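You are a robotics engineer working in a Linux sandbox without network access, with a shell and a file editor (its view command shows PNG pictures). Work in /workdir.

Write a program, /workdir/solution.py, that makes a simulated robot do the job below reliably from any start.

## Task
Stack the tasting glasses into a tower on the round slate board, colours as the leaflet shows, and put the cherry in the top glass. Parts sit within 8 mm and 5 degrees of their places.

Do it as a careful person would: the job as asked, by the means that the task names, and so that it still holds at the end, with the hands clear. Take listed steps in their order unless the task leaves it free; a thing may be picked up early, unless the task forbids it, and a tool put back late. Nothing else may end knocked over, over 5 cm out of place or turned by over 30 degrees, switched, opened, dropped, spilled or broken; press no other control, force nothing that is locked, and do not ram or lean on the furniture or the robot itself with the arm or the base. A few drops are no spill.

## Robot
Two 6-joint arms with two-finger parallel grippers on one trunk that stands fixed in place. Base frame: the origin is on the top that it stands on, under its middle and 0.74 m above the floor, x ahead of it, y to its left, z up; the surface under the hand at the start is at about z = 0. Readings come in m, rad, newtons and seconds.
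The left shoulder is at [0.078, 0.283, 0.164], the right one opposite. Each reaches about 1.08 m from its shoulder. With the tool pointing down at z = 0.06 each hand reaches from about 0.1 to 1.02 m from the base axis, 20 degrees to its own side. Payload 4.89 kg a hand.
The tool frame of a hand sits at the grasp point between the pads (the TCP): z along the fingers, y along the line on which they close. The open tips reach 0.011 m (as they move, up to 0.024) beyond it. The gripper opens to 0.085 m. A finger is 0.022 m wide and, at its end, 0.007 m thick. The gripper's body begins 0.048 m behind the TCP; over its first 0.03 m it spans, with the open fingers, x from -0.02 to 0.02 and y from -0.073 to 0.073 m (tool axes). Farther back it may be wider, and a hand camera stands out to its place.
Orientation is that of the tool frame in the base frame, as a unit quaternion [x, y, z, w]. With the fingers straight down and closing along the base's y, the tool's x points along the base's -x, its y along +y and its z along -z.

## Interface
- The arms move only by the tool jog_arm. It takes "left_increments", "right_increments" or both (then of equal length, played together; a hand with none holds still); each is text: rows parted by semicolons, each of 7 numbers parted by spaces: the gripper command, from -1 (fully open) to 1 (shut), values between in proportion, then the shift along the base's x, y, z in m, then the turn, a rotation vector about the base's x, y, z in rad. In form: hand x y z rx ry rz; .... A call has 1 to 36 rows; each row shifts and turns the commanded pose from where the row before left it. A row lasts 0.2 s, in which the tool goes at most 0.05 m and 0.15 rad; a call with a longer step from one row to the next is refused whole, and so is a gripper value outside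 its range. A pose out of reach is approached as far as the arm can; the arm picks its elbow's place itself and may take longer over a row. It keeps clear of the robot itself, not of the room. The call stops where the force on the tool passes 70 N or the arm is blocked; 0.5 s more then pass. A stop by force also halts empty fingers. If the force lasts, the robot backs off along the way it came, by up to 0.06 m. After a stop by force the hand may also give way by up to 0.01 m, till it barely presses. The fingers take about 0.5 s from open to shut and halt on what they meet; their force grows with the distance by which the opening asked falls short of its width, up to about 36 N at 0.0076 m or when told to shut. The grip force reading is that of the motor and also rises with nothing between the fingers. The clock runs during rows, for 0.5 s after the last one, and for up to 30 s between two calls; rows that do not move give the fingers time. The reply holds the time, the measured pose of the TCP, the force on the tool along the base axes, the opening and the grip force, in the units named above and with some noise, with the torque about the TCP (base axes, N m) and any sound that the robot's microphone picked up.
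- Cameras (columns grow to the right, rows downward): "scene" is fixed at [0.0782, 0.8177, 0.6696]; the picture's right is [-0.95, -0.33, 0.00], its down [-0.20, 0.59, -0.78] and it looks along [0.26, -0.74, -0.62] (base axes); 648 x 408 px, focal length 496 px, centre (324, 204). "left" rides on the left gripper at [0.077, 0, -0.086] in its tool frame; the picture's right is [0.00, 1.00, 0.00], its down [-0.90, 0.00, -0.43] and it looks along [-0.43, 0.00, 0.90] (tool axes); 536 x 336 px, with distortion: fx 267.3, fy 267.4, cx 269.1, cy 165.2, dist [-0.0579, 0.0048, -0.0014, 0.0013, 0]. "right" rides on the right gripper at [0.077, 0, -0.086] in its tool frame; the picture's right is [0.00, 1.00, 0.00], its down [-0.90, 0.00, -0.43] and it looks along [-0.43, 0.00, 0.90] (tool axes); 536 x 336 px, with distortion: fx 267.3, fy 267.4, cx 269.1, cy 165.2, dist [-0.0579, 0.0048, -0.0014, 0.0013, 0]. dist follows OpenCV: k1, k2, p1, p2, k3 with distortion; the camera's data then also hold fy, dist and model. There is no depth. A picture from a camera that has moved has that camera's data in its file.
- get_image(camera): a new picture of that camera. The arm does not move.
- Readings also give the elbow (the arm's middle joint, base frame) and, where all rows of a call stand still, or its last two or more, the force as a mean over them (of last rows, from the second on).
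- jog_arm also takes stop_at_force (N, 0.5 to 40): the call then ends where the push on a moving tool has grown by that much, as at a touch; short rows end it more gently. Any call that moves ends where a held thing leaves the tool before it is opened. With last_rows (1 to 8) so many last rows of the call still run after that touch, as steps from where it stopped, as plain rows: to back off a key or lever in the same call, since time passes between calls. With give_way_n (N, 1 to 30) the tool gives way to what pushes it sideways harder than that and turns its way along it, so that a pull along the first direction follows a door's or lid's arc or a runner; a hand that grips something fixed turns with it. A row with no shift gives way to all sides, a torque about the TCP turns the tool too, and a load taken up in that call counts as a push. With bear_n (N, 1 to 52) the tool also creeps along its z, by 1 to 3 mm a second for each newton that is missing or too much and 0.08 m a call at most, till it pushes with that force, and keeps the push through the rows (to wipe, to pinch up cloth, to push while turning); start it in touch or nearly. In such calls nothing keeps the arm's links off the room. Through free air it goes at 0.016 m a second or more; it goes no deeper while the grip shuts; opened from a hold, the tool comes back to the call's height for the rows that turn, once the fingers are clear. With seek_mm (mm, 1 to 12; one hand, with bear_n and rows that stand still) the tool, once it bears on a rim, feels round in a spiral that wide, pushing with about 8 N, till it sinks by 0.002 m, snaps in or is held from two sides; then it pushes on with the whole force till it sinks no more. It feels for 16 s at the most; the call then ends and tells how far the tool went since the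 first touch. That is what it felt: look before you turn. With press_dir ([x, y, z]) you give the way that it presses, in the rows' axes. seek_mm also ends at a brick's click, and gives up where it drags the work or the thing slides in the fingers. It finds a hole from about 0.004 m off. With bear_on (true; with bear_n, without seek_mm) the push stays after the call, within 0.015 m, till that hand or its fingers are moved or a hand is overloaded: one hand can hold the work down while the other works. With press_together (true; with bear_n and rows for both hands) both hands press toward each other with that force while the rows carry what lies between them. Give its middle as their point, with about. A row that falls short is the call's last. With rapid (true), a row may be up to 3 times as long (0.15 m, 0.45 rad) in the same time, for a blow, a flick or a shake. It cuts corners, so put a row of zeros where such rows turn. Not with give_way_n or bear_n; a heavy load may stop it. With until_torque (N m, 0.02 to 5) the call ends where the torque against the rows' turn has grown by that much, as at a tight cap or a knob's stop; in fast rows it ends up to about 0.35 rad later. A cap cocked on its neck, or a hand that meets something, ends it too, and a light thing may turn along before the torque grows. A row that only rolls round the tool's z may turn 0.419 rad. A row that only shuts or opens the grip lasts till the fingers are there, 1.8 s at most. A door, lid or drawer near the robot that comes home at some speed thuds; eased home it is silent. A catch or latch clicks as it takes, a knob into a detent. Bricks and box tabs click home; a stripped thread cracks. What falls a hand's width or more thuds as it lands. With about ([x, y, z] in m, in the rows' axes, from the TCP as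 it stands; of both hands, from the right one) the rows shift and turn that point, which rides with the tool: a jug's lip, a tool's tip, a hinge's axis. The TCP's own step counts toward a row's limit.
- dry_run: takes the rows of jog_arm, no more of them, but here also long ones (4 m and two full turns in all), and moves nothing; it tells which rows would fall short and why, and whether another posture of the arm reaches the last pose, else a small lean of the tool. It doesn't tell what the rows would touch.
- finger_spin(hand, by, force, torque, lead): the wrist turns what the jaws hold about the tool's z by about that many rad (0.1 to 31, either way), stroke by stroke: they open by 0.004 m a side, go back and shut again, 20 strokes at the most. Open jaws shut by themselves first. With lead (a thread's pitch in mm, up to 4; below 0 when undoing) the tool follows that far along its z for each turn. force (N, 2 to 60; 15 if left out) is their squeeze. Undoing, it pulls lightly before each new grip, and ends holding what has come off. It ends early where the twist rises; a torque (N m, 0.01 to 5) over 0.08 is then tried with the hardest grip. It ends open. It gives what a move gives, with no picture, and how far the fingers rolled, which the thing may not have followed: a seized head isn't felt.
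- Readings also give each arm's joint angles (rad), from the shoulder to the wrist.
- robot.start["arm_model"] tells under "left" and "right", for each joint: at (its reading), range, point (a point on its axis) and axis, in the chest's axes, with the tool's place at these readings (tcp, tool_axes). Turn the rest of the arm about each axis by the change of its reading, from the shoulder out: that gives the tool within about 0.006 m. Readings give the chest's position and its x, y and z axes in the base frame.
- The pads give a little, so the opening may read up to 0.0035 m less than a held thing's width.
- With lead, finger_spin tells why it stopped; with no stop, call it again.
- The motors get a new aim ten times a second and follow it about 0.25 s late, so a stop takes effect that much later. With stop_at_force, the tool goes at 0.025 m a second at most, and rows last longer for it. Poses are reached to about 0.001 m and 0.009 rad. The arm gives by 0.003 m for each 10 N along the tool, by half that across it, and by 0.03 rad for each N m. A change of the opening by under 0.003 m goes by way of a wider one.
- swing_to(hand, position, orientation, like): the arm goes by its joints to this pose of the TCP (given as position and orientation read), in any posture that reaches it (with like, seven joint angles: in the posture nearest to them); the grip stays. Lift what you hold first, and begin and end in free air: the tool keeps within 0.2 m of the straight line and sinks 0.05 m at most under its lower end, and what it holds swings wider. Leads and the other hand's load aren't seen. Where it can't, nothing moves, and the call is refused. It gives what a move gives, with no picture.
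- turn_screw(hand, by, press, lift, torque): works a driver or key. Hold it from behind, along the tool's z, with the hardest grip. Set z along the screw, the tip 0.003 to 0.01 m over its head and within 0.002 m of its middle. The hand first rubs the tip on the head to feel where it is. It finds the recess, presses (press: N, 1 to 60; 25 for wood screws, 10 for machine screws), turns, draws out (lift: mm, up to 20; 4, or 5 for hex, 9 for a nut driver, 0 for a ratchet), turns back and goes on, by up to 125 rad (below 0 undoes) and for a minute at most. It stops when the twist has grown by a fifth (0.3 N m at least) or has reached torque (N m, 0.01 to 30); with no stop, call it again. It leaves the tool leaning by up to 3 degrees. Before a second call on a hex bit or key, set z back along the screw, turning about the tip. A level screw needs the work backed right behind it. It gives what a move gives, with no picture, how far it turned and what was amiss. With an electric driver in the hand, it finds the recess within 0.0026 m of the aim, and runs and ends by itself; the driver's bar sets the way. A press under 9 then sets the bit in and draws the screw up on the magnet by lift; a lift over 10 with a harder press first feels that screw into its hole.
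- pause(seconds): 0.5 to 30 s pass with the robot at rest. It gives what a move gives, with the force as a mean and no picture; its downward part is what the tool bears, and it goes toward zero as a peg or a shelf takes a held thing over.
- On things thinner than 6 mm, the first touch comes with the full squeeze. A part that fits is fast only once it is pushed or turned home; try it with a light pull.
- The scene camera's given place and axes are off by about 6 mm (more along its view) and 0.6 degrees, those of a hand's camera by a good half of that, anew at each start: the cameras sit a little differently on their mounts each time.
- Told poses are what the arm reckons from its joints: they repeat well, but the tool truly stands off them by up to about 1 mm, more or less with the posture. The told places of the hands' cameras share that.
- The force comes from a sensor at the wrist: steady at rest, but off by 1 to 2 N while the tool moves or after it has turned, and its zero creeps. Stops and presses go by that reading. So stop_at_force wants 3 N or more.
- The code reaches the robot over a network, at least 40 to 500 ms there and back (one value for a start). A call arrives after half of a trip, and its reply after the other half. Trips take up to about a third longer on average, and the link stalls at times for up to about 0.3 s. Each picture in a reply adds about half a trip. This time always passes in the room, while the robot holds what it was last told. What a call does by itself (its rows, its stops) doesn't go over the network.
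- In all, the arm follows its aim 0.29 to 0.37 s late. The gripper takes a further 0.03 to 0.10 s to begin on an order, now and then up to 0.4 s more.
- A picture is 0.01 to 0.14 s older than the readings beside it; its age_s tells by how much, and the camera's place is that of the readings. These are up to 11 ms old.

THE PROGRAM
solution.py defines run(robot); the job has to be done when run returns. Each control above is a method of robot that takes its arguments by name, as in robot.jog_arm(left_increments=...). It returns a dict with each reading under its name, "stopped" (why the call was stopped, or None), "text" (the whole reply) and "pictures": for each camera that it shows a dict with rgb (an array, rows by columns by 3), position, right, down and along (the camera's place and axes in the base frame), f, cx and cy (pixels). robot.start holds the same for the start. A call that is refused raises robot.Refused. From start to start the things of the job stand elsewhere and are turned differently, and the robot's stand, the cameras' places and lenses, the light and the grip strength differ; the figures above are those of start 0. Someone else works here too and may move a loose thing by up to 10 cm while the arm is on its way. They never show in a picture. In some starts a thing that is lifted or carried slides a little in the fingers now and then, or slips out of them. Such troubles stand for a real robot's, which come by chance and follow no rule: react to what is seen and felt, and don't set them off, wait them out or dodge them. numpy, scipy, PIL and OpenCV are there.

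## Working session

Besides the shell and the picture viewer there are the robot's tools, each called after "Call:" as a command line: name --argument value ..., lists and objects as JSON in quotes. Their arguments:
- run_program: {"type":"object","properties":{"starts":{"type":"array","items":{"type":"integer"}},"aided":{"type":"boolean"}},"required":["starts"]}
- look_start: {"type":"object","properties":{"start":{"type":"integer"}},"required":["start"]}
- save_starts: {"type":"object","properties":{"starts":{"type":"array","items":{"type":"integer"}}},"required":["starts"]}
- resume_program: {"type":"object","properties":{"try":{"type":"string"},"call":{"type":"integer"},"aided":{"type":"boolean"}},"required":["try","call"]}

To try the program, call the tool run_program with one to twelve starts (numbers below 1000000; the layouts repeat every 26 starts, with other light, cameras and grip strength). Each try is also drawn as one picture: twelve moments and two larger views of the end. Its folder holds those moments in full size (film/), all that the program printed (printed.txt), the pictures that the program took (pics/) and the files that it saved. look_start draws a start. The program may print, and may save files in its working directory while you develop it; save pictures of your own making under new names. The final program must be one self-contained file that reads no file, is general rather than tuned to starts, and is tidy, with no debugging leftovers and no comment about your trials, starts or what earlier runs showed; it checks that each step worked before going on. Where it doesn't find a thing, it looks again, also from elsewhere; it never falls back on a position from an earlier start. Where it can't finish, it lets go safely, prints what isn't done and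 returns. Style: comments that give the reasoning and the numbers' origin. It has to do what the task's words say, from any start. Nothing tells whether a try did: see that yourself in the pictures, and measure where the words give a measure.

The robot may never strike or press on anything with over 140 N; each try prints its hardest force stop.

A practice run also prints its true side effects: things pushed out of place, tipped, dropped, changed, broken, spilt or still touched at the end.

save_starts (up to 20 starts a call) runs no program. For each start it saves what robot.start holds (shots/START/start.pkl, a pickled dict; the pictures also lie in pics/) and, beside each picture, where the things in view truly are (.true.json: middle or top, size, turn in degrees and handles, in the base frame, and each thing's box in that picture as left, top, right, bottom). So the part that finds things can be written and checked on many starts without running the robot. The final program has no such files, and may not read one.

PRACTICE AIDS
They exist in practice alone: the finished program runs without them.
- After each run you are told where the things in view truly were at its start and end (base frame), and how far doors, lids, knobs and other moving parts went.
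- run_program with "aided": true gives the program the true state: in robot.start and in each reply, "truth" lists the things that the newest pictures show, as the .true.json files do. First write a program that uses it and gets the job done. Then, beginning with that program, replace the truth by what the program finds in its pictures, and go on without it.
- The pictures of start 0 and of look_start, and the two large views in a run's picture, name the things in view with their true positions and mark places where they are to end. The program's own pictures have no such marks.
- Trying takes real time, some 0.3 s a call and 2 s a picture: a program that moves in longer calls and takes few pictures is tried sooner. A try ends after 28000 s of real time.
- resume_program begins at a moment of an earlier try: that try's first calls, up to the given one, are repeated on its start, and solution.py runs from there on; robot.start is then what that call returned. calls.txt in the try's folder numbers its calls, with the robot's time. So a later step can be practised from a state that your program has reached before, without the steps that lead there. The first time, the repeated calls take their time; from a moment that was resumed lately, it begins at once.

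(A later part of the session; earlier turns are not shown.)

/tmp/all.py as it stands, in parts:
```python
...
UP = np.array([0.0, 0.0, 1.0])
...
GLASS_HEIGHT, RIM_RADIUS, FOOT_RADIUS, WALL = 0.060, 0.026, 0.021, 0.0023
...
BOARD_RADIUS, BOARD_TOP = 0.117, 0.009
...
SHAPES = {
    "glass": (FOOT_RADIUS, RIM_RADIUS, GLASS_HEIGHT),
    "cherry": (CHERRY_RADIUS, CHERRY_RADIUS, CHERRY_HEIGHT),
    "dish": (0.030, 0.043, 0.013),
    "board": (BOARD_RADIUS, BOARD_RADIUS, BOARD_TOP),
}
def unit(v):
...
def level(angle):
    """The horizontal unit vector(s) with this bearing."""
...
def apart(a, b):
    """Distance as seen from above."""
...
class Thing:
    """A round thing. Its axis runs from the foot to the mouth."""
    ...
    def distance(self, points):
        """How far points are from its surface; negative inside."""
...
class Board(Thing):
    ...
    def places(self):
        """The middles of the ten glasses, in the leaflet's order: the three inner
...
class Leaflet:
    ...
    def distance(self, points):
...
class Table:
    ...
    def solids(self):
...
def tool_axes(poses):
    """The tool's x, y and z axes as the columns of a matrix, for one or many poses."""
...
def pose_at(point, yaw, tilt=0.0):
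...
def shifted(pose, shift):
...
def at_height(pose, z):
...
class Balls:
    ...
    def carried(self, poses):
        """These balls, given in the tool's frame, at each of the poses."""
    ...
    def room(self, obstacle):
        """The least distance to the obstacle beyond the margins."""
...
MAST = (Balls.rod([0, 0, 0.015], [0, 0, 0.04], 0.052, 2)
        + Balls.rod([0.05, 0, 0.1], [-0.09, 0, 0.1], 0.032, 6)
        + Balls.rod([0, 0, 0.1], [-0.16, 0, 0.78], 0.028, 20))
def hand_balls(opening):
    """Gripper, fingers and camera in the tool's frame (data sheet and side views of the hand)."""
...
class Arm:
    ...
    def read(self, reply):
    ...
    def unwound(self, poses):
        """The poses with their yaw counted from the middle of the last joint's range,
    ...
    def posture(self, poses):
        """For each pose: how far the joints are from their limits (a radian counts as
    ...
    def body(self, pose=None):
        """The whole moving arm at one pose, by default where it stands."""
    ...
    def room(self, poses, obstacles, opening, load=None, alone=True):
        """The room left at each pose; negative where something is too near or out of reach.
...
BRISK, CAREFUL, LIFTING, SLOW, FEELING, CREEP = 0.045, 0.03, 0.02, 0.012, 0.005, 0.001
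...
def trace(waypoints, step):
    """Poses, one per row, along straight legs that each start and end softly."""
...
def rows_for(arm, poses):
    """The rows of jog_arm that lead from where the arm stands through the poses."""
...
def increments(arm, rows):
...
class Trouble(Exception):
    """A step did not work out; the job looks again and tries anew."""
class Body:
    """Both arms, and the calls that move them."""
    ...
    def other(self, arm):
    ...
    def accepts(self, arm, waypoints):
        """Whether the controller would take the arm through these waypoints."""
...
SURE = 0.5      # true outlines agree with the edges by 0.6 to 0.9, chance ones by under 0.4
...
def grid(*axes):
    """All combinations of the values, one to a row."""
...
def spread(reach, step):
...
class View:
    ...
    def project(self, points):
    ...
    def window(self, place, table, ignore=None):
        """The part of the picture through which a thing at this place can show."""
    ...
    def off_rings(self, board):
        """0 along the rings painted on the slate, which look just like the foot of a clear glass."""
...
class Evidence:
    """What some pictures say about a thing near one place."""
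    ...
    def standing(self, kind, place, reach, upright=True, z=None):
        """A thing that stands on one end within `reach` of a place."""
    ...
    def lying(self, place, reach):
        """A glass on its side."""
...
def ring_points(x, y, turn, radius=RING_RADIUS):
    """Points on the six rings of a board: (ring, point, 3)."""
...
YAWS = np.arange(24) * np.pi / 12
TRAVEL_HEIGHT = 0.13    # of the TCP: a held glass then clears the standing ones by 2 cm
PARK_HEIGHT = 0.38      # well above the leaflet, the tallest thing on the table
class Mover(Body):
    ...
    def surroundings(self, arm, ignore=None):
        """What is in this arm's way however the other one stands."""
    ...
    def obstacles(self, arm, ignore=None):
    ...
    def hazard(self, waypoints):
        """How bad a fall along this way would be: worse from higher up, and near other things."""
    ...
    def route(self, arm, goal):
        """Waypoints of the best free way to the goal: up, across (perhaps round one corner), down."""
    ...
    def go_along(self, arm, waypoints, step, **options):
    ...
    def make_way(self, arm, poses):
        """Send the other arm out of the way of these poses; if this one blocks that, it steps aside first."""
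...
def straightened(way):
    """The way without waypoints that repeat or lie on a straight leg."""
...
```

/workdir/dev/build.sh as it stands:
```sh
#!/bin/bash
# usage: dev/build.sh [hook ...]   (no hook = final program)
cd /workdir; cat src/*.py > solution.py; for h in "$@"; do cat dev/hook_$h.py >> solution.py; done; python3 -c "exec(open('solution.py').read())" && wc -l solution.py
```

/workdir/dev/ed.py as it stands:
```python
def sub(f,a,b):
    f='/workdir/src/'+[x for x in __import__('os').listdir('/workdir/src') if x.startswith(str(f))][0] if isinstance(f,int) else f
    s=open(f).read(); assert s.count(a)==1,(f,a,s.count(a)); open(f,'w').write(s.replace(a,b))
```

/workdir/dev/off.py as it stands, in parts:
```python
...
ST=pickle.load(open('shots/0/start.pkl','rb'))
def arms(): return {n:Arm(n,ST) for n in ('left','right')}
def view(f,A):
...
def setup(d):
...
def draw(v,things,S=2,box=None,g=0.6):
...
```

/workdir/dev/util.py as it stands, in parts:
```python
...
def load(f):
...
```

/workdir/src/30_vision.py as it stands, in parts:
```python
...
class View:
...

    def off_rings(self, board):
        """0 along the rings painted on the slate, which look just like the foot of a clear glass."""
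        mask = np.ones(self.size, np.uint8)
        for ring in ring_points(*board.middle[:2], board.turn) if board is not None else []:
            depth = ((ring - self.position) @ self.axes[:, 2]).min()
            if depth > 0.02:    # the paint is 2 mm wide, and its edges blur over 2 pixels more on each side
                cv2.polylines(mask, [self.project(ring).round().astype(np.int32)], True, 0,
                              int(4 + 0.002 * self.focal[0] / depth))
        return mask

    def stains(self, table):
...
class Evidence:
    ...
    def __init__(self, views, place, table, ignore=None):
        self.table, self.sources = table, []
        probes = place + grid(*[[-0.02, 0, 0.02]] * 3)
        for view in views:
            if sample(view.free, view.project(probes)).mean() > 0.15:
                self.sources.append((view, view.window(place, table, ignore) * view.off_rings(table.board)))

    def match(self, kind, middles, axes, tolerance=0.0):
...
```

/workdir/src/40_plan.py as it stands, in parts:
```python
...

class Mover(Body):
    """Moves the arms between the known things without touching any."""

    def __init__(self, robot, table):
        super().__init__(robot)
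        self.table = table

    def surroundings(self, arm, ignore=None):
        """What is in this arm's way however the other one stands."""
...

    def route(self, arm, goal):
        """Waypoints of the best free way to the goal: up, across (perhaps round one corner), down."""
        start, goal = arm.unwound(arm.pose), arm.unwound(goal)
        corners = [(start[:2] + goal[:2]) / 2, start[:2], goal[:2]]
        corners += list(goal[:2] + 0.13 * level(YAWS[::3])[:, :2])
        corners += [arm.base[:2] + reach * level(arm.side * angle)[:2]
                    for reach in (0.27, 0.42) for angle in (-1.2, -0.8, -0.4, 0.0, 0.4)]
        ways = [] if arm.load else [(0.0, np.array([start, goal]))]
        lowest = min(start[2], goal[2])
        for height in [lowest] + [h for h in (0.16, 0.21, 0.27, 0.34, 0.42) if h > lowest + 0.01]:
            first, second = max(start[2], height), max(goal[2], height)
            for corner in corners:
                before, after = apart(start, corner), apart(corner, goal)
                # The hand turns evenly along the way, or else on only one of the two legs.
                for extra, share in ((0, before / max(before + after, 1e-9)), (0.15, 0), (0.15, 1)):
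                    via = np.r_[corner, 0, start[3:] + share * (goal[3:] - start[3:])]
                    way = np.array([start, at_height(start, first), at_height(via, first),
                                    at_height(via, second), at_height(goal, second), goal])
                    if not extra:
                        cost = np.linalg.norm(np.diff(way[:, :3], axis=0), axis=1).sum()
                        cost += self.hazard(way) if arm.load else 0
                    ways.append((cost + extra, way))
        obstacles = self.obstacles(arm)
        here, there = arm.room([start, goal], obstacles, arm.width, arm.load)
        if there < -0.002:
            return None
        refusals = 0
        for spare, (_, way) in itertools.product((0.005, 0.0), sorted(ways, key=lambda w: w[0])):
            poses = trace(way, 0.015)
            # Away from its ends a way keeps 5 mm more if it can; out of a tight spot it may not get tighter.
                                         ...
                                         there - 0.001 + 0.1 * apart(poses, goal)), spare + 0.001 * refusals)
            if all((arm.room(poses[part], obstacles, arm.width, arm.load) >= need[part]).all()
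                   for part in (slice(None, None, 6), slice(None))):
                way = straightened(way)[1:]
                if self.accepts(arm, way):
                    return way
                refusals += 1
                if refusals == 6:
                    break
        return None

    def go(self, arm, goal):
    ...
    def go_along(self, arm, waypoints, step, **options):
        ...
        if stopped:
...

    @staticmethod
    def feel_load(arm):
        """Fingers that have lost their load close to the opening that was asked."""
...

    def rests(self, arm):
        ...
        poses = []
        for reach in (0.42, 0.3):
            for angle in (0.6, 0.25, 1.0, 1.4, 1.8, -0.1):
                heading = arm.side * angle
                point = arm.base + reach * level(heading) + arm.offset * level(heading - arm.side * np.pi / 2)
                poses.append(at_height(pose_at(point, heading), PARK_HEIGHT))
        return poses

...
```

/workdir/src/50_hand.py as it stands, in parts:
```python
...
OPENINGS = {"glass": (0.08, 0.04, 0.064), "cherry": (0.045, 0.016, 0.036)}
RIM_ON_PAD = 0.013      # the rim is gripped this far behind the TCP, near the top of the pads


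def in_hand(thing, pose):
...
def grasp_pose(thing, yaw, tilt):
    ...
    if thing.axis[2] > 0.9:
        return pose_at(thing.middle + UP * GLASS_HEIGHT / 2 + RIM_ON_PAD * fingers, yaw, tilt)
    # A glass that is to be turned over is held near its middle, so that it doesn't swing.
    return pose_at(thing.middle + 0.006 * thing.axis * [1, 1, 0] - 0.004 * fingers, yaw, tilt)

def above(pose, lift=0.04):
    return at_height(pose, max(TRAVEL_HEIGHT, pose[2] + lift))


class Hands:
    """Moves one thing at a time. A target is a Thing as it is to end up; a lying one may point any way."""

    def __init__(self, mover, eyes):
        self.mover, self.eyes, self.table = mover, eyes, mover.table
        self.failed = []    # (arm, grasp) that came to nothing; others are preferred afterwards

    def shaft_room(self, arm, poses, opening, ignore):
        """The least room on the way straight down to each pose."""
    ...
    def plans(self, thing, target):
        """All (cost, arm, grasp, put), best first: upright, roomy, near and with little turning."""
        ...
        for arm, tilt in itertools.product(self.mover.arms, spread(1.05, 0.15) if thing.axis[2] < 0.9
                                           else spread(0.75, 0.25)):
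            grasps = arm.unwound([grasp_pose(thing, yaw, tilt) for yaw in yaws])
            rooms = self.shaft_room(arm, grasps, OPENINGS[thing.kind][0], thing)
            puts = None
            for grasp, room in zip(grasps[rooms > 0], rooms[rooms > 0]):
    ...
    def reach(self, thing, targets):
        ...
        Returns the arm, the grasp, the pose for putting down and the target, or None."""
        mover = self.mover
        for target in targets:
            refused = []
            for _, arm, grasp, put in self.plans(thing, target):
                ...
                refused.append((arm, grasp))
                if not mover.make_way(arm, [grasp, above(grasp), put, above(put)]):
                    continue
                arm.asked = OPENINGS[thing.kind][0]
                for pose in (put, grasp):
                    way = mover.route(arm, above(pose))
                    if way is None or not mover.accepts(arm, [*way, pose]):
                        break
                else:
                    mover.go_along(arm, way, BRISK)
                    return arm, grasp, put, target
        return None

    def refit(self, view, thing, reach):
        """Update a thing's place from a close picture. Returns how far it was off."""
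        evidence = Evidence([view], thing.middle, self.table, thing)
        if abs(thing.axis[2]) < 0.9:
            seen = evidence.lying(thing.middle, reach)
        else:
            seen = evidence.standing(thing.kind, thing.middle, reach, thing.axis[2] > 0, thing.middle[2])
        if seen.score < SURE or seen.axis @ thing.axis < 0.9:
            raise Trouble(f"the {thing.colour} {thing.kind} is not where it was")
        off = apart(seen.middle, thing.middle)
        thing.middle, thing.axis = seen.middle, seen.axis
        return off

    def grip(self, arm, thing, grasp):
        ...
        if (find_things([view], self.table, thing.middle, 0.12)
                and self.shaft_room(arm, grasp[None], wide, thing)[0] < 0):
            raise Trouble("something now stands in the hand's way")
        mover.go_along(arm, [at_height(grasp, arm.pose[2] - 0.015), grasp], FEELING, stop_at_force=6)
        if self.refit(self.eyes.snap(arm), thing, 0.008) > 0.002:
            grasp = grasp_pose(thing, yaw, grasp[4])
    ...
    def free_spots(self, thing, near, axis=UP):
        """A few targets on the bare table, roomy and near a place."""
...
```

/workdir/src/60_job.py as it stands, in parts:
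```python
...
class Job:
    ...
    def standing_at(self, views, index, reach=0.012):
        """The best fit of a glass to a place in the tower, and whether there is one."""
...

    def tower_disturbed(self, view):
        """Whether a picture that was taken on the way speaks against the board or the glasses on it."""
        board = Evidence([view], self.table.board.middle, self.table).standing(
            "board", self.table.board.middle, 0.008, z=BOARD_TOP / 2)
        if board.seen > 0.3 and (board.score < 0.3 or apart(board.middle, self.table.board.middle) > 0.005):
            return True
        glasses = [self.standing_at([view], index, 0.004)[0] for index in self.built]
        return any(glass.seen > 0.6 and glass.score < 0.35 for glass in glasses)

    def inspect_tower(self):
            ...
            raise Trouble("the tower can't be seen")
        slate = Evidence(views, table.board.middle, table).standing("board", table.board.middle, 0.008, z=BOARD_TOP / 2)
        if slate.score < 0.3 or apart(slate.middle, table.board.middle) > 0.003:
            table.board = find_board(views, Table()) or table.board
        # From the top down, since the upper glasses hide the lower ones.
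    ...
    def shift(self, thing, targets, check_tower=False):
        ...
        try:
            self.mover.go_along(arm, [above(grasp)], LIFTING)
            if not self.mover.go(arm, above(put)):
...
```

```bash
cd /workdir && python3 - <<'E'
exec(open('dev/off.py').read())
ims=[]
for d,n,p in (('019_start25',169,[.0999,.014]),('019_start41',151,[.2111,-.2947]),('019_start41',170,[.2111,-.2947]),('019_start45',147,[.1388,-.1598])):
    A,T=setup('runs/'+d); v=view(f'runs/{d}/p{n}.pkl',A); P=np.r_[p,.03]; t=Evidence([v],P,T).standing('glass',P,.008,z=.03); print(d,n,t.middle,t.score,t.seen); ims.append(draw(v,[(t,(255,0,0))],1))
A,T=setup('runs/019_start47'); v=view('runs/019_start47/p197.pkl',A); ims.append(draw(v,[(Thing('glass',[0.1513,0.036,0.0324],[-0.61,-0.79,0.08]),(255,0,0))],1))
from PIL import Image
ims.append(np.array(Image.open(sorted(glob.glob('runs/019_start47/film/*'))[-1]).convert('RGB').resize((536,336))))
Image.fromarray(np.vstack([np.hstack(ims[i:i+2]) for i in (0,2,4)])).save('my/a.jpg',quality=90)
E
```

```text
019_start25 169 [0.0984 0.0135 0.03  ] 0.45120147291171364 0.39486365137272894
019_start41 151 [ 0.2089 -0.2955  0.03  ] 0.4827290812809639 0.8027179540509211
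019_start41 170 [ 0.2111 -0.2942  0.03  ] 0.4423859063513541 1.0
019_start45 147 [ 0.1446 -0.1636  0.03  ] 0.043288371882272914 0.9419891307231296
```

View /workdir/my/a.jpg

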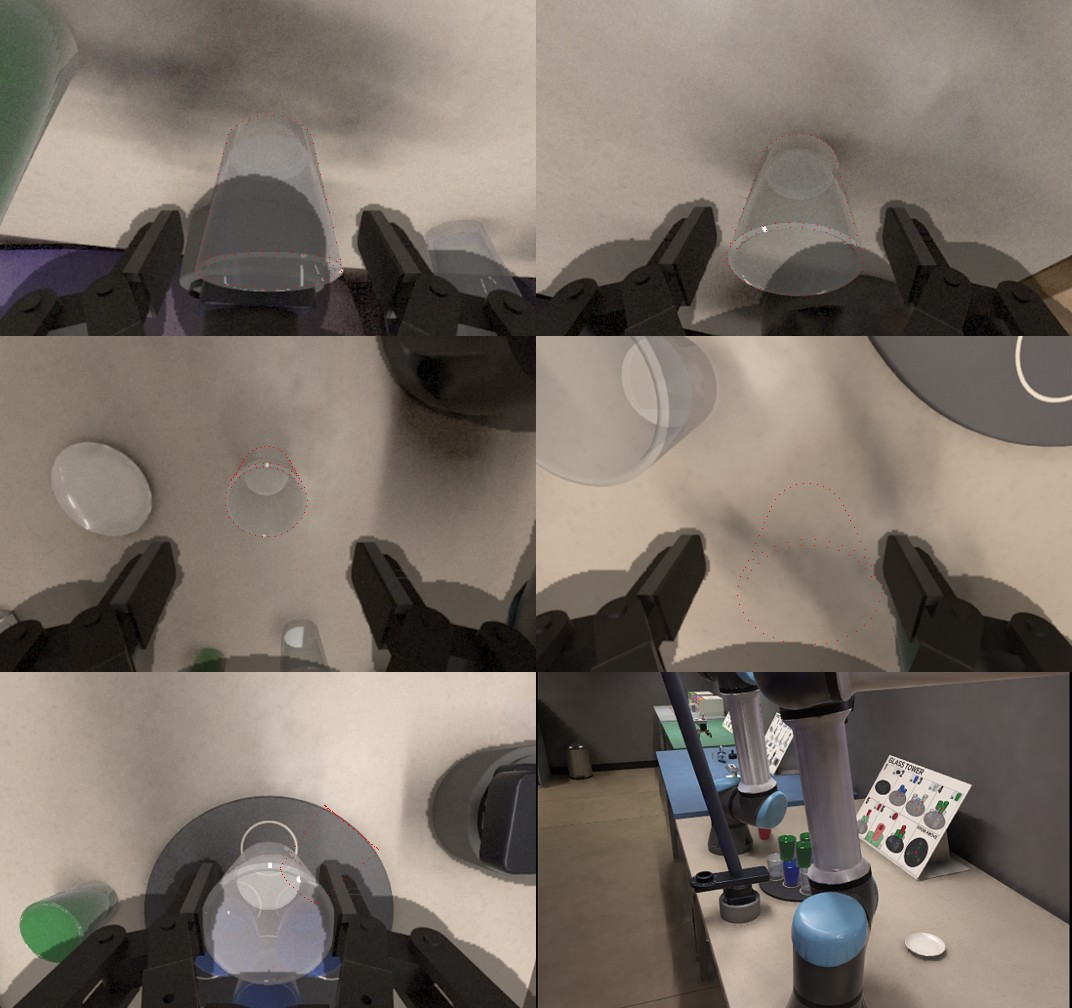

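```bash
cd /workdir; tail -8 runs/019_start47/log.txt | cut -c1-200; cat > dev/sim.py <<'E'
# offline planner sandbox: a Job with a fake robot, state taken from a run's picture pickle
exec(open('dev/off.py').read())
exec(compile(open('src/50_hand.py').read(),'src/50_hand.py','exec')); exec(compile(open('src/60_job.py').read(),'src/60_job.py','exec'))
import re
class Fake:
    start=ST
    class Refused(Exception): pass
    def dry_run(s,**k): return {'text':''}
def job(d,n,things):
    J=Job(Fake()); A,T=setup(d); J.table.board,J.table.leaflet=T.board,T.leaflet
    r=pickle.load(open(f'{d}/p{n:03d}.pkl','rb'))
    for a in J.mover.arms: a.pose,a.width=r['arms'][a.name][:2]
    J.table.things=[Thing('glass',[*p,.03][:3]) if not isinstance(p,int) else Thing('glass',T.board.places()[p]) for p in things]
    return J
def parts(J,arm,poses,opening,load=None,ignore=None):
    poses=np.atleast_2d(poses); slack,upper,fore,head=arm.posture(poses); hand=hand_balls(opening).carried(poses); o=J.mover.other(arm); w=upper+fore+head+hand
    return dict(slack=slack,col=(head+hand).room(arm.column),up=(head+hand).room(upper),fore=hand.room(fore),ocol=w.room(o.column),obody=w.room(o.body()),
      things=arm.room(poses,[s for s in J.table.solids() if s is not ignore],opening,load,False),mast=w.room(MAST))
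E
python3 - <<'E'
exec(open('dev/sim.py').read())
J=job('runs/019_start44',129,[0,1,(.0706,-.1723),(.242,.207),(.3075,-.169),(.1355,-.0357),(.357,.2778),(.1995,-.2524),(.36,.1856)])
L,R=J.mover.arms; print(L.pose,R.pose)
R.pose=np.array([0.2283,0.4103,0.13,-3.6592,0]); R.width=.0516; R.load=Thing('glass',[0,0,.0174],-UP)
g=np.array([0.365,0.032,0.13,1.047,0]); print(J.mover.route(R,g)); print(R.unwound([R.pose,g]))
P=trace(R.unwound([R.pose,g]),.03)
for k,v in parts(J,R,P,.0516,R.load).items(): print(k,(v*1000).round().astype(int))
print('47')
J=job('runs/019_start47',434,[0,1,2,3,4,5,6,7,8,(.1875,.4595)]); t=J.table.things[-1]
for a in J.mover.arms:
  print(a.name); print('     ',' '.join('%4d'%round(np.degrees(y)) for y in YAWS))
  for tilt in spread(1.25,.25):
    G=a.unwound([grasp_pose(t,y,tilt) for y in YAWS]); r=J.hands.shaft_room(a,G,.08,t); print('%5.2f'%tilt,' '.join('%4.1f'%(x*1000) if x>0 else '   .' for x in r))
L=J.mover.arms[0]
for y,tl in ((0,-.75),(3.14,.75),(0,-1.25),(.79,-1.25),(1.57,-1)):
    G=grasp_pose(t,y,tl); print(y,tl,{k:list((v*1000).round().astype(int).tolist()) for k,v in parts(J,L,[G,at_height(G,.09),above(G)],.08,None,t).items() if k in('slack','col','up','things')})
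E
```

```text
Looking again: the left arm fell short of its goal
Not done: too much went wrong. 9 of 10 glasses are in place, and the cherry is not seen in the top glass.
  STOP 467 jog_arm 745.1  ["left hand out of reach, approached as far as the arm can: row 1 (row 1: the arm would meet the robot's body; short by 0.007 m and 0.0 rad)"]
The hands are not yet drawn back: the left arm fell short of its goal
  STOP 468 jog_arm 746.1  ["left hand out of reach, approached as far as the arm can: row 1 (row 1: the arm would meet the robot's body; short by 0.007 m and 0.0 rad)"]
The hands are not yet drawn back: the left arm fell short of its goal
  fingers 0.064 0.064 [ 0.1811  0.4595  0.0593 -3.1301  0.7454] [-0.4  0.4  0. ]
cpu 44.110454557
[ 0.4646  0.2455  0.381  -0.102   0.    ] [ 0.2256  0.411   0.13   -3.6699  0.0009]
None
[[0.2283 0.4103 0.13   2.624  0.    ]
 [0.365  0.032  0.13   1.047  0.    ]]
slack [ 62  72  94 112 128 143 157 168 168 168 168 160 152 143 135 132]
col [629 619 595 572 549 527 505 483 462 442 422 403 385 368 351 344]
up [250 250 251 251 251 251 252 252 252 252 253 253 252 246 240 238]
fore [84 83 81 78 77 76 76 76 77 78 79 81 84 85 86 87]
ocol [ 59  63  78  96 116 138 160 181 202 224 246 269 293 317 341 352]
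obody [ 28  26  27  36  42  46  41  35  35  42  54  66  72  84  99 106]
things [132 122  96  72  51  34  17   6   9  -1   1  16  37  27  12   9]
mast [ 15  21  35  51  64  78  91 103 116 128 139 149 159 167 175 178]
47
left
         0   15   30   45   60   75   90  105  120  135  150  165  180  195  210  225  240  255  270  285  300  315  330  345
-1.25  3.9  4.6  2.8  0.0    .    .    .    .    .    .    .    .    .    .    .    .    .    .    .    .    .    .    .  0.7
-1.00  4.1  4.4  2.6    .    .    .    .    .    .    .    .    .    .    .    .    .    .    .    .    .    .    .    .  0.9
-0.75  4.0  1.9    .    .    .    .    .    .    .    .    .    .    .    .    .    .    .    .    .    .    .    .    .  1.5
-0.50    .    .    .    .    .    .    .    .    .    .    .    .    .    .    .    .    .    .    .    .    .    .    .    .
-0.25    .    .    .    .    .    .    .    .    .    .    .    .    .    .    .    .    .    .    .    .    .    .    .    .
 0.00    .    .    .    .    .    .    .    .    .    .    .    .    .    .    .    .    .    .    .    .    .    .    .    .
 0.25    .    .    .    .    .    .    .    .    .    .    .    .    .    .    .    .    .    .    .    .    .    .    .    .
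 0.50    .    .    .    .    .    .    .    .    .    .    .    .    .    .    .    .    .    .    .    .    .    .    .    .
 0.75    .    .    .    .    .    .    .    .    .    .    .  1.5  4.1  3.4  2.0    .    .    .    .    .    .    .    .    .
 1.00    .    .    .    .    .    .    .    .    .    .    .    .    .    .    .    .    .    .    .    .    .    .    .    .
 1.25    .    .    .    .    .    .    .    .    .    .    .    .    .    .    .    .    .    .    .    .    .    .    .    .
right
         0   15   30   45   60   75   90  105  120  135  150  165  180  195  210  225  240  255  270  285  300  315  330  345
-1.25    .    .    .    .    .    .    .    .    .    .    .    .    .    .    .    .    .    .    .    .    .    .    .    .
-1.00    .    .    .    .    .    .    .    .    .    .    .    .    .    .    .    .    .    .    .    .    .    .    .  0.9
-0.75    .    .    .    .    .    .    .    .    .    .    .    .    .    .    .    .    .    .    .    .    .    .    .  1.5
-0.50    .    .    .    .    .    .    .    .    .    .    .    .    .    .    .    .    .    .    .    .    .    .    .    .
-0.25    .    .    .    .    .    .    .    .    .    .    .    .    .    .    .    .    .    .    .    .    .    .    .    .
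 0.00    .    .    .    .    .    .    .    .    .    .    .    .    .    .    .    .    .    .    .    .    .    .    .    .
 0.25    .    .    .    .    .    .    .    .    .    .  0.2  3.3    .    .    .    .    .    .    .    .    .    .    .    .
 0.50    .    .    .    .    .    .    .    .    .    .    .  2.5    .    .    .    .    .    .    .    .    .    .    .    .
 0.75    .    .    .    .    .    .    .    .    .    .    .  1.5    .    .    .    .    .    .    .    .    .    .    .    .
 1.00    .    .    .    .    .    .    .    .    .    .    .    .    .    .    .    .    .    .    .    .    .    .    .    .
 1.25    .    .    .    .    .    .    .    .    .    .    .    .    .    .    .    .    .    .    .    .    .    .    .    .
0 -0.75 {'slack': [24, 34, 45], 'col': [23, 27, 36], 'up': [21, 32, 22], 'things': [85, 85, 85]}
3.14 0.75 {'slack': [24, 34, 45], 'col': [24, 30, 36], 'up': [53, 32, 22], 'things': [85, 85, 85]}
0 -1.25 {'slack': [55, 58, 64], 'col': [21, 29, 33], 'up': [69, 45, 26], 'things': [72, 78, 78]}
0.79 -1.25 {'slack': [54, 57, 63], 'col': [13, 21, 25], 'up': [51, 31, 8], 'things': [129, 129, 129]}
1.57 -1 {'slack': [21, 29, 39], 'col': [-5, 5, 5], 'up': [-40, -25, -34], 'things': [188, 188, 188]}
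```

```bash
cd /workdir && cat > dev/hook_probe.py <<'E'


def run(robot):
    import re,pickle
    robot.start["pictures"]["scene"]={"position":np.array([0,2.,2])}
    b=Body(robot); a=b.arms[0]; rng=np.random.default_rng(0); out=[]
    print(a.pose,a.width,b.arms[1].pose)
    for i in range(420):
        br=rng.uniform(-.3,1.3); tilt=rng.choice([-1.25,-1,-.75,-.5,-.25,0,.25,.5,.75]); z=rng.choice([.05,.05,.07,.09,.11,.13,.17])
        yaw=br+rng.uniform(-.6,.6)+(np.pi if tilt>0 else 0); a.asked=rng.choice([.08,.05])
        far=pose_at(a.base*[1,1,0]+.42*level(br)+z*UP,yaw,tilt); near=shifted(far,-.33*level(br))
        W=a.unwound([a.pose,at_height(far,.25),far,near]); P=np.vstack([np.linspace(W[0],W[1],5)[1:],np.linspace(W[2],W[3],23)])
        try: t=robot.dry_run(**increments(a,rows_for(a,P)))['text']
        except robot.Refused as e: t='refused '+str(e)
        out.append((P,a.asked,t))
    pickle.dump(out,open('probe.pk','wb'))
E
dev/build.sh probe; grep -n "^43[0-9]" runs/019_start47/calls.txt
```

```text
1856 solution.py
430:430 699.6 s dry_run
431:431 699.8 s dry_run
432:432 700.0 s dry_run
433:433 705.3 s jog_arm
434:434 705.5 s get_image
435:435 711.0 s jog_arm
436:436 711.2 s get_image
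437:437 712.6 s jog_arm
438:438 713.9 s jog_arm
439:439 715.1 s jog_arm
```

Call:
resume_program --try "019_start47" --call 360

```text
start 47: the program ran to its end; ended at 764 s after 420 calls; force stops 0; side effects: none; picture: runs/020_start47/film.png
truly, at the start (base frame, m): round slate board middle [0.195, 0.107, 0.005], turned 180.0 degrees; blue tasting glass middle [0.369, 0.261, 0.03], turned -170.0 degrees; blue tasting glass middle [0.215, -0.071, 0.03], turned -176.0 degrees; clear tasting glass middle [0.203, -0.247, 0.03], turned -121.0 degrees; clear tasting glass middle [0.355, -0.169, 0.03], turned -102.0 degrees; green tasting glass middle [0.459, -0.077, 0.03], turned 57.0 degrees; green tasting glass middle [0.35, 0.362, 0.03], turned -28.0 degrees; green tasting glass middle [0.36, 0.09, 0.03], turned 104.0 degrees; leaflet middle [0.594, 0.213, 0.133], turned -88.0 degrees; cherry dish middle [0.35, -0.28, 0.006], turned -90.0 degrees
truly, at the end (base frame, m): round slate board middle [0.195, 0.107, 0.005], turned 180.0 degrees; blue tasting glass middle [0.227, 0.09, 0.039], turned -170.0 degrees; blue tasting glass middle [0.164, 0.09, 0.039], turned -148.0 degrees; blue tasting glass middle [0.197, 0.143, 0.039], turned -127.0 degrees; clear tasting glass middle [0.195, 0.036, 0.039], turned -106.0 degrees; clear tasting glass middle [0.134, 0.143, 0.039], turned -60.0 degrees; clear tasting glass middle [0.257, 0.143, 0.039], turned -102.0 degrees; green tasting glass middle [0.194, 0.072, 0.099], turned 57.0 degrees; green tasting glass middle [0.164, 0.126, 0.099], turned -28.0 degrees; green tasting glass middle [0.227, 0.125, 0.099], turned 105.0 degrees; red tasting glass middle [0.188, 0.459, 0.03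], turned -3.0 degrees; leaflet middle [0.594, 0.213, 0.133], turned -88.0 degrees
[ 0.164       0.1262      0.1914     -0.52004683 -0.00102883] 0.064 [ 0.482      -0.546       0.38       -0.60111416 -0.00131848]
```

```bash
cd /workdir && cat > dev/t_guard.py <<'E'
exec(open('dev/sim.py').read())
D=pickle.load(open('runs/020_start47/probe.pk','rb')); print(D[0][2][:400]); print(D[1][2][:400])
J=job('runs/019_start47',360,[]); a=J.mover.arms[0]; print(a.base)
rows=[]
for P,op,t in D:
    m=re.search(r'\(row (\d+): (.*?); short by ([\d.]+) m',t)
    if not m: continue
    k=int(m[1])-1
    if k<5 or 'body' not in m[2]: continue
    p=P[k].copy(); p[:3]-=unit(P[k,:3]-P[k-1,:3])*float(m[3])
    s,up,fo,he=a.posture(p[None]); H=hand_balls(op).carried(p[None])
    dc=a.column.distance(H.centres)[0]-H.radii; du=up.distance(H.centres)[0]-H.radii
    rows.append((op,p[2],p[4],apart(p,a.base),s[0],dc[:3].min(),dc[3:5].min(),dc[5:].min(),du[:3].min(),du[3:5].min(),du[5:].min(),he.room(a.column)[0]+.012,he.room(up)[0]+.012,*p))
R=np.array(rows); print(len(R)); pickle.dump(R,open('my/guard.pk','wb'))
print('op z tilt r slack | col: body cam fing | up: body cam fing | head col up')
for tl in np.unique(R[:,2].round(2)):
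    S=R[R[:,2].round(2)==tl]; S=S[np.argsort(S[:,1])]
    for r in S[::5]: print('%.2f %.2f %5.2f %.3f'%tuple(r[:4]),' '.join('%4d'%(x*1000) for x in r[4:13]))
E
python3 dev/t_guard.py
```

```text
left hand would fall short: row 22, 23, 24, 25, 26, 27 (row 22: the arm would meet the robot's body; short by 0.005 m and 0.0 rad; no clear posture reaches the last pose from here)
left hand would fall short: row 27 (row 27: the arm would meet the robot's body; short by 0.005 m and 0.0 rad; no clear posture reaches the last pose from here)
[0.0599 0.4201 0.164 ]
324
op z tilt r slack | col: body cam fing | up: body cam fing | head col up
0.05 0.05 -1.25 0.128   52   83   89   15  110   87   82  161  141
0.05 0.05 -1.25 0.122   55   84   89   18  106   82   76  165  148
0.08 0.05 -1.25 0.119   55   82   87   33  101   76   71  163  148
0.05 0.07 -1.25 0.136   57   95   95   26  110   95   74  173  152
0.05 0.09 -1.25 0.124   57   89   84   19   70   61   31  163  141
0.05 0.11 -1.25 0.095   52   68   65    8   56   58    9  146  125
0.05 0.11 -1.25 0.106   56   78   75   15   63   65   14  156  134
0.08 0.17 -1.25 0.113   70   86  102   33   80  100   14  166  153
0.05 0.17 -1.25 0.140   78  108  123   42   87   89   19  185  167
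0.05 0.05 -1.00 0.140   42   90   73   28  105   74   85  140  119
0.08 0.07 -1.00 0.122   44   84   58   26   72   43   52  145  128
0.08 0.07 -1.00 0.121   44   84   59   37   78   51   55  145  127
0.05 0.11 -1.00 0.097   43   62   43   10   50   45   15  130  112
0.08 0.11 -1.00 0.100   45   65   46   29   51   45   13  133  115
0.08 0.13 -1.00 0.107   51   71   59   26   61   64   11  141  127
0.05 0.17 -1.00 0.121   62   82   89   24   82  102   24  157  149
0.05 0.05 -0.75 0.118   22   66   23   14   63   21   50   84   75
0.05 0.05 -0.75 0.126   25   74   32   24   71   27   59   94   83
0.08 0.07 -0.75 0.128   32   77   34   33   58   19   44  111  101
0.05 0.09 -0.75 0.124   34   69   33   19   37    9   24  114   95
0.05 0.11 -0.75 0.105   30   51   22    8   43   35   13  102   94
0.05 0.11 -0.75 0.112   36   62   29   23   49   35   21  118  105
0.05 0.13 -0.75 0.112   42   62   39   23   52   49   16  126  113
0.05 0.17 -0.75 0.121   59   78   71   39   68   78   11  151  140
0.08 0.05 -0.50 0.164   22   94   41   55   64    1   69   82   75
0.08 0.05 -0.50 0.125    5   55    2   19   45    6   26   37   39
0.05 0.07 -0.50 0.128   15   60    4   26   44    6   24   61   61
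0.05 0.09 -0.50 0.131   23   64   10   34   45   14   22   81   79
0.05 0.13 -0.50 0.133   35   65   31   42   53   43   21  112  107
0.08 0.17 -0.50 0.158   58   97   75   64   74   65   31  159  144
0.08 0.05 -0.25 0.170    2   81   25   59   59   24   35   26   28
0.08 0.05 -0.25 0.167    1   78   20   59   56   18   33   26   28
0.08 0.07 -0.25 0.159   10   73    2   70   41   -6   24   46   49
0.05 0.09 -0.25 0.159   17   73    5   68   38   -8   23   66   67
0.08 0.11 -0.25 0.175   28   87   33   79   49    1   44   93   91
0.05 0.11 -0.25 0.177   28   89   36   79   51    2   48   94   91
0.08 0.13 -0.25 0.159   32   73   28   63   35    3   19  103   92
0.08 0.05  0.00 0.229    1  122   46  134   82   27   74   26   24
0.05 0.05  0.00 0.229    1  122   57  118   83   50   61   26   24
0.05 0.07  0.00 0.229    8  122   64  117   83    6  106   42   42
0.05 0.09  0.00 0.224   13  117   56  116   77    3   94   56   55
0.08 0.09  0.00 0.223   13  116   55  114   75    2   93   55   55
0.05 0.11  0.00 0.214   19  107   40  116   66    2   70   69   68
0.05 0.17  0.00 0.201   27  106   50  106   72   31   56  121  116
0.05 0.17  0.00 0.198   24  103   59   93   69   65   30  120  115
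0.05 0.05  0.25 0.153    2   67  126   62   35   79   25   26   31
0.05 0.07  0.25 0.158    9   72  130   65   40   85   23   45   49
0.08 0.09  0.25 0.160   17   74  132   74   42   90   21   64   66
0.05 0.11  0.25 0.164   21   75  132   66   52   90   18   76   76
0.05 0.13  0.25 0.163   28   76  133   66   56   93   20   92   90
0.08 0.17  0.25 0.153   28   75  133   48   61   88   10  123  118
0.08 0.05  0.50 0.121    9   55  118   32   34   84   27   48   49
0.08 0.05  0.50 0.120    8   54  117   30   37   84   25   44   46
0.08 0.07  0.50 0.135   13   64  124   27   51   92   27   57   57
0.05 0.07  0.50 0.127   11   56  116   19   43   83   18   51   52
0.05 0.09  0.50 0.131   24   65  128   40   42   96   24   85   83
0.08 0.09  0.50 0.131   24   65  128   45   44   96   22   84   82
0.05 0.13  0.50 0.136   37   69  133   48   56  107   25  117  111
0.08 0.13  0.50 0.141   39   75  140   62   54  113   24  127  114
0.08 0.17  0.50 0.295    5  145   76  186   86   30   84   55   55
0.05 0.05  0.75 0.327  -16  149  122  164   61   73   59  -17  -20
0.05 0.05  0.75 0.121   24   70  132   22   65  120   54   91   81
0.05 0.07  0.75 0.130   25   74  136   20   71  119   48   93   84
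0.08 0.09  0.75 0.111   29   60  124   19   49  102   22  100   94
0.05 0.11  0.75 0.316  -10  122   97  173   20    7   27   -8    2
0.08 0.13  0.75 0.111   41   60  124   25   51  103    9  124  111
0.08 0.13  0.75 0.113   40   60  123   21   53  103   11  123  111
```

```bash
cd /workdir && cat > /tmp/e2.py <<'E'
exec(open('dev/ed.py').read())
sub(40,'''    def route(self, arm, goal):
        """Waypoints of the best free way to the goal: up, across (perhaps round one corner), down."""
        start, goal = arm.unwound(arm.pose), arm.unwound(goal)
''','''    def free_ways(self, arm, start, goal, load):
        """The waypoints of each free way, the best first: up, across (perhaps round one corner), down."""
        start, goal = arm.unwound([start, goal])
        opening = arm.width if load is None else 2 * SHAPES[load.kind][1]
''')
sub(40,'''        corners += list(goal[:2] + 0.13 * level(YAWS[::3])[:, :2])
''','''        corners += [end[:2] + reach * level(yaw)[:2] for end, reach in ((goal, 0.13), (start, 0.08)) for yaw in YAWS[::3]]
''')
sub(40,"ways = [] if arm.load else","ways = [] if load else")
sub(40,'''            first, second = max(start[2], height), max(goal[2], height)
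            for corner in corners:
''','''            second = max(goal[2], height)
            # It rises at once or, from under something, only at the corner.
            for corner, first in itertools.product(corners, {max(start[2], height), max(start[2], TRAVEL_HEIGHT)}):
''')
sub(40,"self.hazard(way) if arm.load else 0","self.hazard(way) if load else 0.1 * (second > first)")
sub(40,'''        here, there = arm.room([start, goal], obstacles, arm.width, arm.load)
        if there < -0.002:
            return None
        refusals = 0
        for spare, (_, way) in itertools.product((0.005, 0.0), sorted(ways, key=lambda w: w[0])):
''','''        here, there = arm.room([start, goal], obstacles, opening, load)
        if there < -0.002:
            return
        refusals = 0
        for spare, (_, way) in itertools.product((0.005, 0.0), sorted(ways, key=lambda w: w[0])):
''')
sub(40,'''            if all((arm.room(poses[part], obstacles, arm.width, arm.load) >= need[part]).all()
                   for part in (slice(None, None, 6), slice(None))):
                way = straightened(way)[1:]
                if self.accepts(arm, way):
                    return way
                refusals += 1
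                if refusals == 6:
                    break
        return None
''','''            if all((arm.room(poses[part], obstacles, opening, load) >= need[part]).all()
                   for part in (slice(None, None, 6), slice(None))):
                yield straightened(way)[1:]
                refusals += 1

    def route(self, arm, goal):
        """The best free way from here to the goal that the controller accepts too, or None."""
        ways = itertools.islice(self.free_ways(arm, arm.pose, goal, arm.load), 6)
        return next((way for way in ways if self.accepts(arm, way)), None)
''')
sub(40,'''    @staticmethod
    def feel_load(arm):''','''    def come_up(self, arm):
        """Raise the hand out of the things: straight or, where the robot's body is in the way, back
        along the fingers first. From a tight spot it then takes a step toward more room."""
        if arm.pose[2] < TRAVEL_HEIGHT - 0.002:
            ways = [[pose, above(pose, 0.0)] for pose in (backed(arm.pose, by) for by in (0.0, 0.02, 0.05))]
            self.go_along(arm, next((way for way in ways if self.accepts(arm, way)), ways[1]), LIFTING)
        steps = arm.pose + 0.02 * unit(grid([0, -1, 1], [0, -1, 1], [0, 1], [0], [0]))
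        rooms = np.minimum(arm.room(steps, self.obstacles(arm), arm.width, arm.load), 0.008)
        for index in np.argsort(-rooms, kind="stable"):
            if rooms[index] > rooms[0] + 0.001 and self.accepts(arm, [steps[index]]):
                return self.go_along(arm, [steps[index]], SLOW)

    @staticmethod
    def feel_load(arm):''')
sub(40,'''        for reach in (0.42, 0.3):
            for angle in (0.6, 0.25, 1.0, 1.4, 1.8, -0.1):''','''        for reach, height in ((0.42, PARK_HEIGHT), (0.3, PARK_HEIGHT), (0.36, PARK_HEIGHT + 0.15)):
            for angle in (0.6, 0.25, 1.0, 1.4, 1.8, -0.1):''')
sub(40,"at_height(pose_at(point, heading), PARK_HEIGHT))","at_height(pose_at(point, heading), height))")
sub(40,'''class Mover(Body):''','''def above(pose, lift=0.04):
    return at_height(pose, max(TRAVEL_HEIGHT, pose[2] + lift))


def backed(poses, by=0.02):
    """Drawn back along the fingers. A tilted hand goes up and down there, farther from what made it tilt."""
    return shifted(poses, -by * tool_axes(poses)[..., 2])


class Mover(Body):''')
sub(50,'''def above(pose, lift=0.04):
    return at_height(pose, max(TRAVEL_HEIGHT, pose[2] + lift))


''','')
sub(50,'''RIM_ON_PAD = 0.013      # the rim is gripped this far behind the TCP, near the top of the pads
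''','')
sub(50,'''        return pose_at(thing.middle + UP * GLASS_HEIGHT / 2 + RIM_ON_PAD * fingers, yaw, tilt)
''','''        # The rim goes near the top of upright pads, where it has the most room to slide.
        # Tilted pads gain nothing by reaching that far past the glass.
        depth = np.interp(abs(tilt), [0.25, 0.75], [0.013, -0.004])
        return pose_at(thing.middle + UP * GLASS_HEIGHT / 2 + depth * fingers, yaw, tilt)
''')
sub(50,'''                                           else spread(0.75, 0.25)):
            grasps = arm.unwound([grasp_pose(thing, yaw, tilt) for yaw in yaws])
            rooms = self.shaft_room(arm, grasps, OPENINGS[thing.kind][0], thing)
''','''                                           else spread(1.0, 0.25)):
            grasps, wide = arm.unwound([grasp_pose(thing, yaw, tilt) for yaw in yaws]), OPENINGS[thing.kind][0]
            rooms = np.minimum(arm.room(grasps, self.mover.surroundings(arm, thing), wide),
                               self.shaft_room(arm, backed(grasps), wide, thing))
''')
sub(50,'''        mover = self.mover
        for target in targets:
            refused = []''','''        for target in targets:
            refused = []''')
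sub(50,'''                if not mover.make_way(arm, [grasp, above(grasp), put, above(put)]):
                    continue
                arm.asked = OPENINGS[thing.kind][0]
                for pose in (put, grasp):
                    way = mover.route(arm, above(pose))
                    if way is None or not mover.accepts(arm, [*way, pose]):
                        break
                else:
                    mover.go_along(arm, way, BRISK)
                    return arm, grasp, put, target
        return None
''','''                if self.approach(arm, thing, grasp, put):
                    return arm, grasp, put, target
        return None

    def approach(self, arm, thing, grasp, put):
        """Go over the thing, provided that all the way from there to the put is free as well."""
        mover, over = self.mover, above(backed(grasp))
        ends = [grasp, over, put, above(put)]
        across = trace(arm.unwound([at_height(over, 0.21), at_height(put, 0.21)]), 0.1)
        if not (mover.make_way(arm, [*ends, *across]) or mover.make_way(arm, ends)):
            return False
        arm.asked = OPENINGS[thing.kind][0]
        way = mover.route(arm, over)
        if way is None or not mover.accepts(arm, [*way, backed(grasp), grasp]):
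            return False
        self.table.things.remove(thing)
        onward = itertools.islice(mover.free_ways(arm, over, above(put), in_hand(thing, grasp)), 3)
        free = any(mover.accepts(arm, [*way, *carry, put]) for carry in onward)
        self.table.things.append(thing)
        if free:
            mover.go_along(arm, way, BRISK)
        return free
''')
sub(50,'''                and self.shaft_room(arm, grasp[None], wide, thing)[0] < 0):
            raise Trouble("something now stands in the hand's way")
        mover.go_along(arm, [at_height(grasp, arm.pose[2] - 0.015), grasp], FEELING, stop_at_force=6)
''','''                and self.shaft_room(arm, np.array([grasp, backed(grasp)]), wide, thing).min() < 0):
            raise Trouble("something now stands in the hand's way")
        way = [at_height(backed(grasp), arm.pose[2] - 0.015), backed(grasp), grasp]
        mover.go_along(arm, straightened(way), FEELING, stop_at_force=6)
''')
sub(60,"self.mover.go_along(arm, [above(grasp)], LIFTING)","self.mover.go_along(arm, straightened([grasp, backed(grasp), above(backed(grasp))])[1:], LIFTING)")
sub(50,'''        evidence = Evidence([view], thing.middle, self.table, thing)
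        if abs(thing.axis[2]) < 0.9:
            seen = evidence.lying(thing.middle, reach)
        else:
            seen = evidence.standing(thing.kind, thing.middle, reach, thing.axis[2] > 0, thing.middle[2])
        if seen.score < SURE or seen.axis @ thing.axis < 0.9:
''','''        evidence = Evidence([view], thing.middle, self.table, thing)

        def best_within(radius):
            if abs(thing.axis[2]) < 0.9:
                return evidence.lying(thing.middle, radius)
            return evidence.standing(thing.kind, thing.middle, radius, thing.axis[2] > 0, thing.middle[2])
        seen = best_within(reach)
        # In dim light a clear glass is faint; it then counts if nothing round about fits better.
        faint = thing.colour == "clear" and 0.3 < seen.score < SURE and seen.score > best_within(0.032).score - 0.02
        if not (seen.score >= SURE or faint) or seen.axis @ thing.axis < 0.9:
''')
sub(30,'''    def off_rings(self, board):
        """0 along the rings painted on the slate, which look just like the foot of a clear glass."""
        mask = np.ones(self.size, np.uint8)
        for ring in ring_points(*board.middle[:2], board.turn) if board is not None else []:
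            depth = ((ring - self.position) @ self.axes[:, 2]).min()
            if depth > 0.02:    # the paint is 2 mm wide, and its edges blur over 2 pixels more on each side
                cv2.polylines(mask, [self.project(ring).round().astype(np.int32)], True, 0,
                              int(4 + 0.002 * self.focal[0] / depth))
        return mask
''','''    def off_lines(self, board):
        """0 along the slate's painted rings and its edge, which can pass for parts of a clear glass."""
        mask = np.ones(self.size, np.uint8)
        edge = board.middle + UP * BOARD_TOP / 2 + BOARD_RADIUS * level(np.arange(96) * np.pi / 48)
        for ring in (*ring_points(*board.middle[:2], board.turn), edge):
            depth = (ring - self.position) @ self.axes[:, 2]
            if depth.min() > 0.02:    # the paint is 2 mm wide, and its edges blur over 2 pixels more on each side
                cv2.polylines(mask, [self.project(ring).round().astype(np.int32)], True, 0,
                              int(4 + 0.002 * self.focal[0] / depth.mean()))
        return mask
''')
sub(30,'''                self.sources.append((view, view.window(place, table, ignore) * view.off_rings(table.board)))
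''','''                unpainted = 1 if table.board in (None, ignore) else view.off_lines(table.board)
                self.sources.append((view, view.window(place, table, ignore) * unpainted))
''')
sub(60,'''    def tower_disturbed(self, view):
        """Whether a picture that was taken on the way speaks against the board or the glasses on it."""
        board = Evidence([view], self.table.board.middle, self.table).standing(
            "board", self.table.board.middle, 0.008, z=BOARD_TOP / 2)
        if board.seen > 0.3 and (board.score < 0.3 or apart(board.middle, self.table.board.middle) > 0.005):
            return True
        glasses = [self.standing_at([view], index, 0.004)[0] for index in self.built]
        return any(glass.seen > 0.6 and glass.score < 0.35 for glass in glasses)
''','''    def board_moved(self, views, tolerance):
        board = self.table.board
        seen = Evidence(views, board.middle, self.table, board).standing("board", board.middle, 0.008, z=BOARD_TOP / 2)
        return seen.seen > 0.3 and (seen.score < 0.3 or apart(seen.middle, board.middle) > tolerance)

    def tower_disturbed(self, view):
        """Whether a picture that was taken on the way speaks against the board or the glasses on it."""
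        glasses = [self.standing_at([view], index, 0.004)[0] for index in self.built]
        return self.board_moved([view], 0.005) or any(glass.seen > 0.6 and glass.score < 0.35 for glass in glasses)
''')
sub(60,'''        slate = Evidence(views, table.board.middle, table).standing("board", table.board.middle, 0.008, z=BOARD_TOP / 2)
        if slate.score < 0.3 or apart(slate.middle, table.board.middle) > 0.003:
''','''        if self.board_moved(views, 0.003):
''')
E
python3 /tmp/e2.py && dev/build.sh log && python3 - <<'E'
exec(open('dev/sim.py').read())
J=job('runs/019_start44',129,[0,1,(.0706,-.1723),(.242,.207),(.3075,-.169),(.1355,-.0357),(.357,.2778),(.1995,-.2524),(.36,.1856)])
L,R=J.mover.arms
R.pose=np.array([0.2283,0.4103,0.13,-3.6592,0]); R.width=.0516; R.load=Thing('glass',[0,0,.0174],-UP)
g=np.array([0.365,0.032,0.13,1.047,0]); t0=time.time(); print(J.mover.route(R,g),time.time()-t0)
t0=time.time(); print(len(list(J.mover.free_ways(R,R.pose,g,R.load))),time.time()-t0)
R.load=None; t=Thing('glass',[.2257,.4109,.03]); J.table.things.append(t)
t0=time.time()
for c,a,gr,p in J.hands.plans(t,Thing('glass',J.table.board.places()[2]))[:4]: print(round(c,2),a.name,gr,p[3:])
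print(time.time()-t0)
J=job('runs/019_start47',434,[0,1,2,3,4,5,6,7,8,(.1875,.4595)]); t=J.table.things[-1]
for tg in (Thing('glass',J.table.board.places()[9]),J.hands.free_spots(t,t.middle)[0]):
  print(tg.middle)
  for c,a,gr,p in J.hands.plans(t,tg)[:6]: print(round(c,2),a.name,gr,p[3:],apart(gr,J.mover.arms[0].base).round(3))
E
```

```text
1930 solution.py
[[0.2283 0.3303 0.13   2.3149 0.    ]
 [0.2283 0.3303 0.16   2.3149 0.    ]
 [0.365  0.032  0.16   1.047  0.    ]
 [0.365  0.032  0.13   1.047  0.    ]] 0.16808509826660156
5 7.03643536567688
-0.27 left [ 0.2284  0.4109  0.0629  0.     -0.75  ] [ 1.0472 -0.75  ]
-0.26 left [ 0.2283  0.4102  0.0629 -0.2618 -0.75  ] [ 1.0472 -0.75  ]
-0.25 left [ 0.2283  0.4116  0.0629  0.2618 -0.75  ] [ 1.0472 -0.75  ]
-0.24 left [ 0.2281  0.4095  0.0629 -0.5236 -0.75  ] [ 1.0472 -0.75  ]
0.5807874202728271
[0.1954 0.1078 0.159 ]
-0.34 left [0.1901 0.4602 0.0629 3.4034 0.75  ] [1.8326 0.75  ] 0.136
-0.24 left [0.1899 0.4609 0.0629 3.6652 0.75  ] [1.8326 0.75  ] 0.136
-0.23 left [0.1902 0.4595 0.0629 3.1416 0.75  ] [1.8326 0.75  ] 0.136
-0.2 left [0.1853 0.4595 0.0561 3.1416 0.5   ] [1.8326 0.5   ] 0.131
-0.2 left [0.1854 0.4589 0.0561 3.4034 0.5   ] [1.8326 0.5   ] 0.131
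-0.18 left [ 0.1908  0.4604  0.0622  0.2618 -1.    ] [ 0.2618 -1.    ] 0.137
[0.34 0.54 0.03]
-0.4 left [0.1901 0.4602 0.0629 3.4034 0.75  ] [3.4034 0.75  ] 0.136
-0.3 left [0.1899 0.4609 0.0629 3.6652 0.75  ] [3.4034 0.75  ] 0.136
-0.28 left [0.1902 0.4595 0.0629 3.1416 0.75  ] [3.1416 0.75  ] 0.136
-0.26 left [0.1854 0.4589 0.0561 3.4034 0.5   ] [3.4034 0.5   ] 0.131
-0.25 left [0.1853 0.4595 0.0561 3.1416 0.5   ] [3.1416 0.5   ] 0.131
-0.23 left [0.1856 0.4584 0.0561 3.6652 0.5   ] [3.4034 0.5   ] 0.131
```

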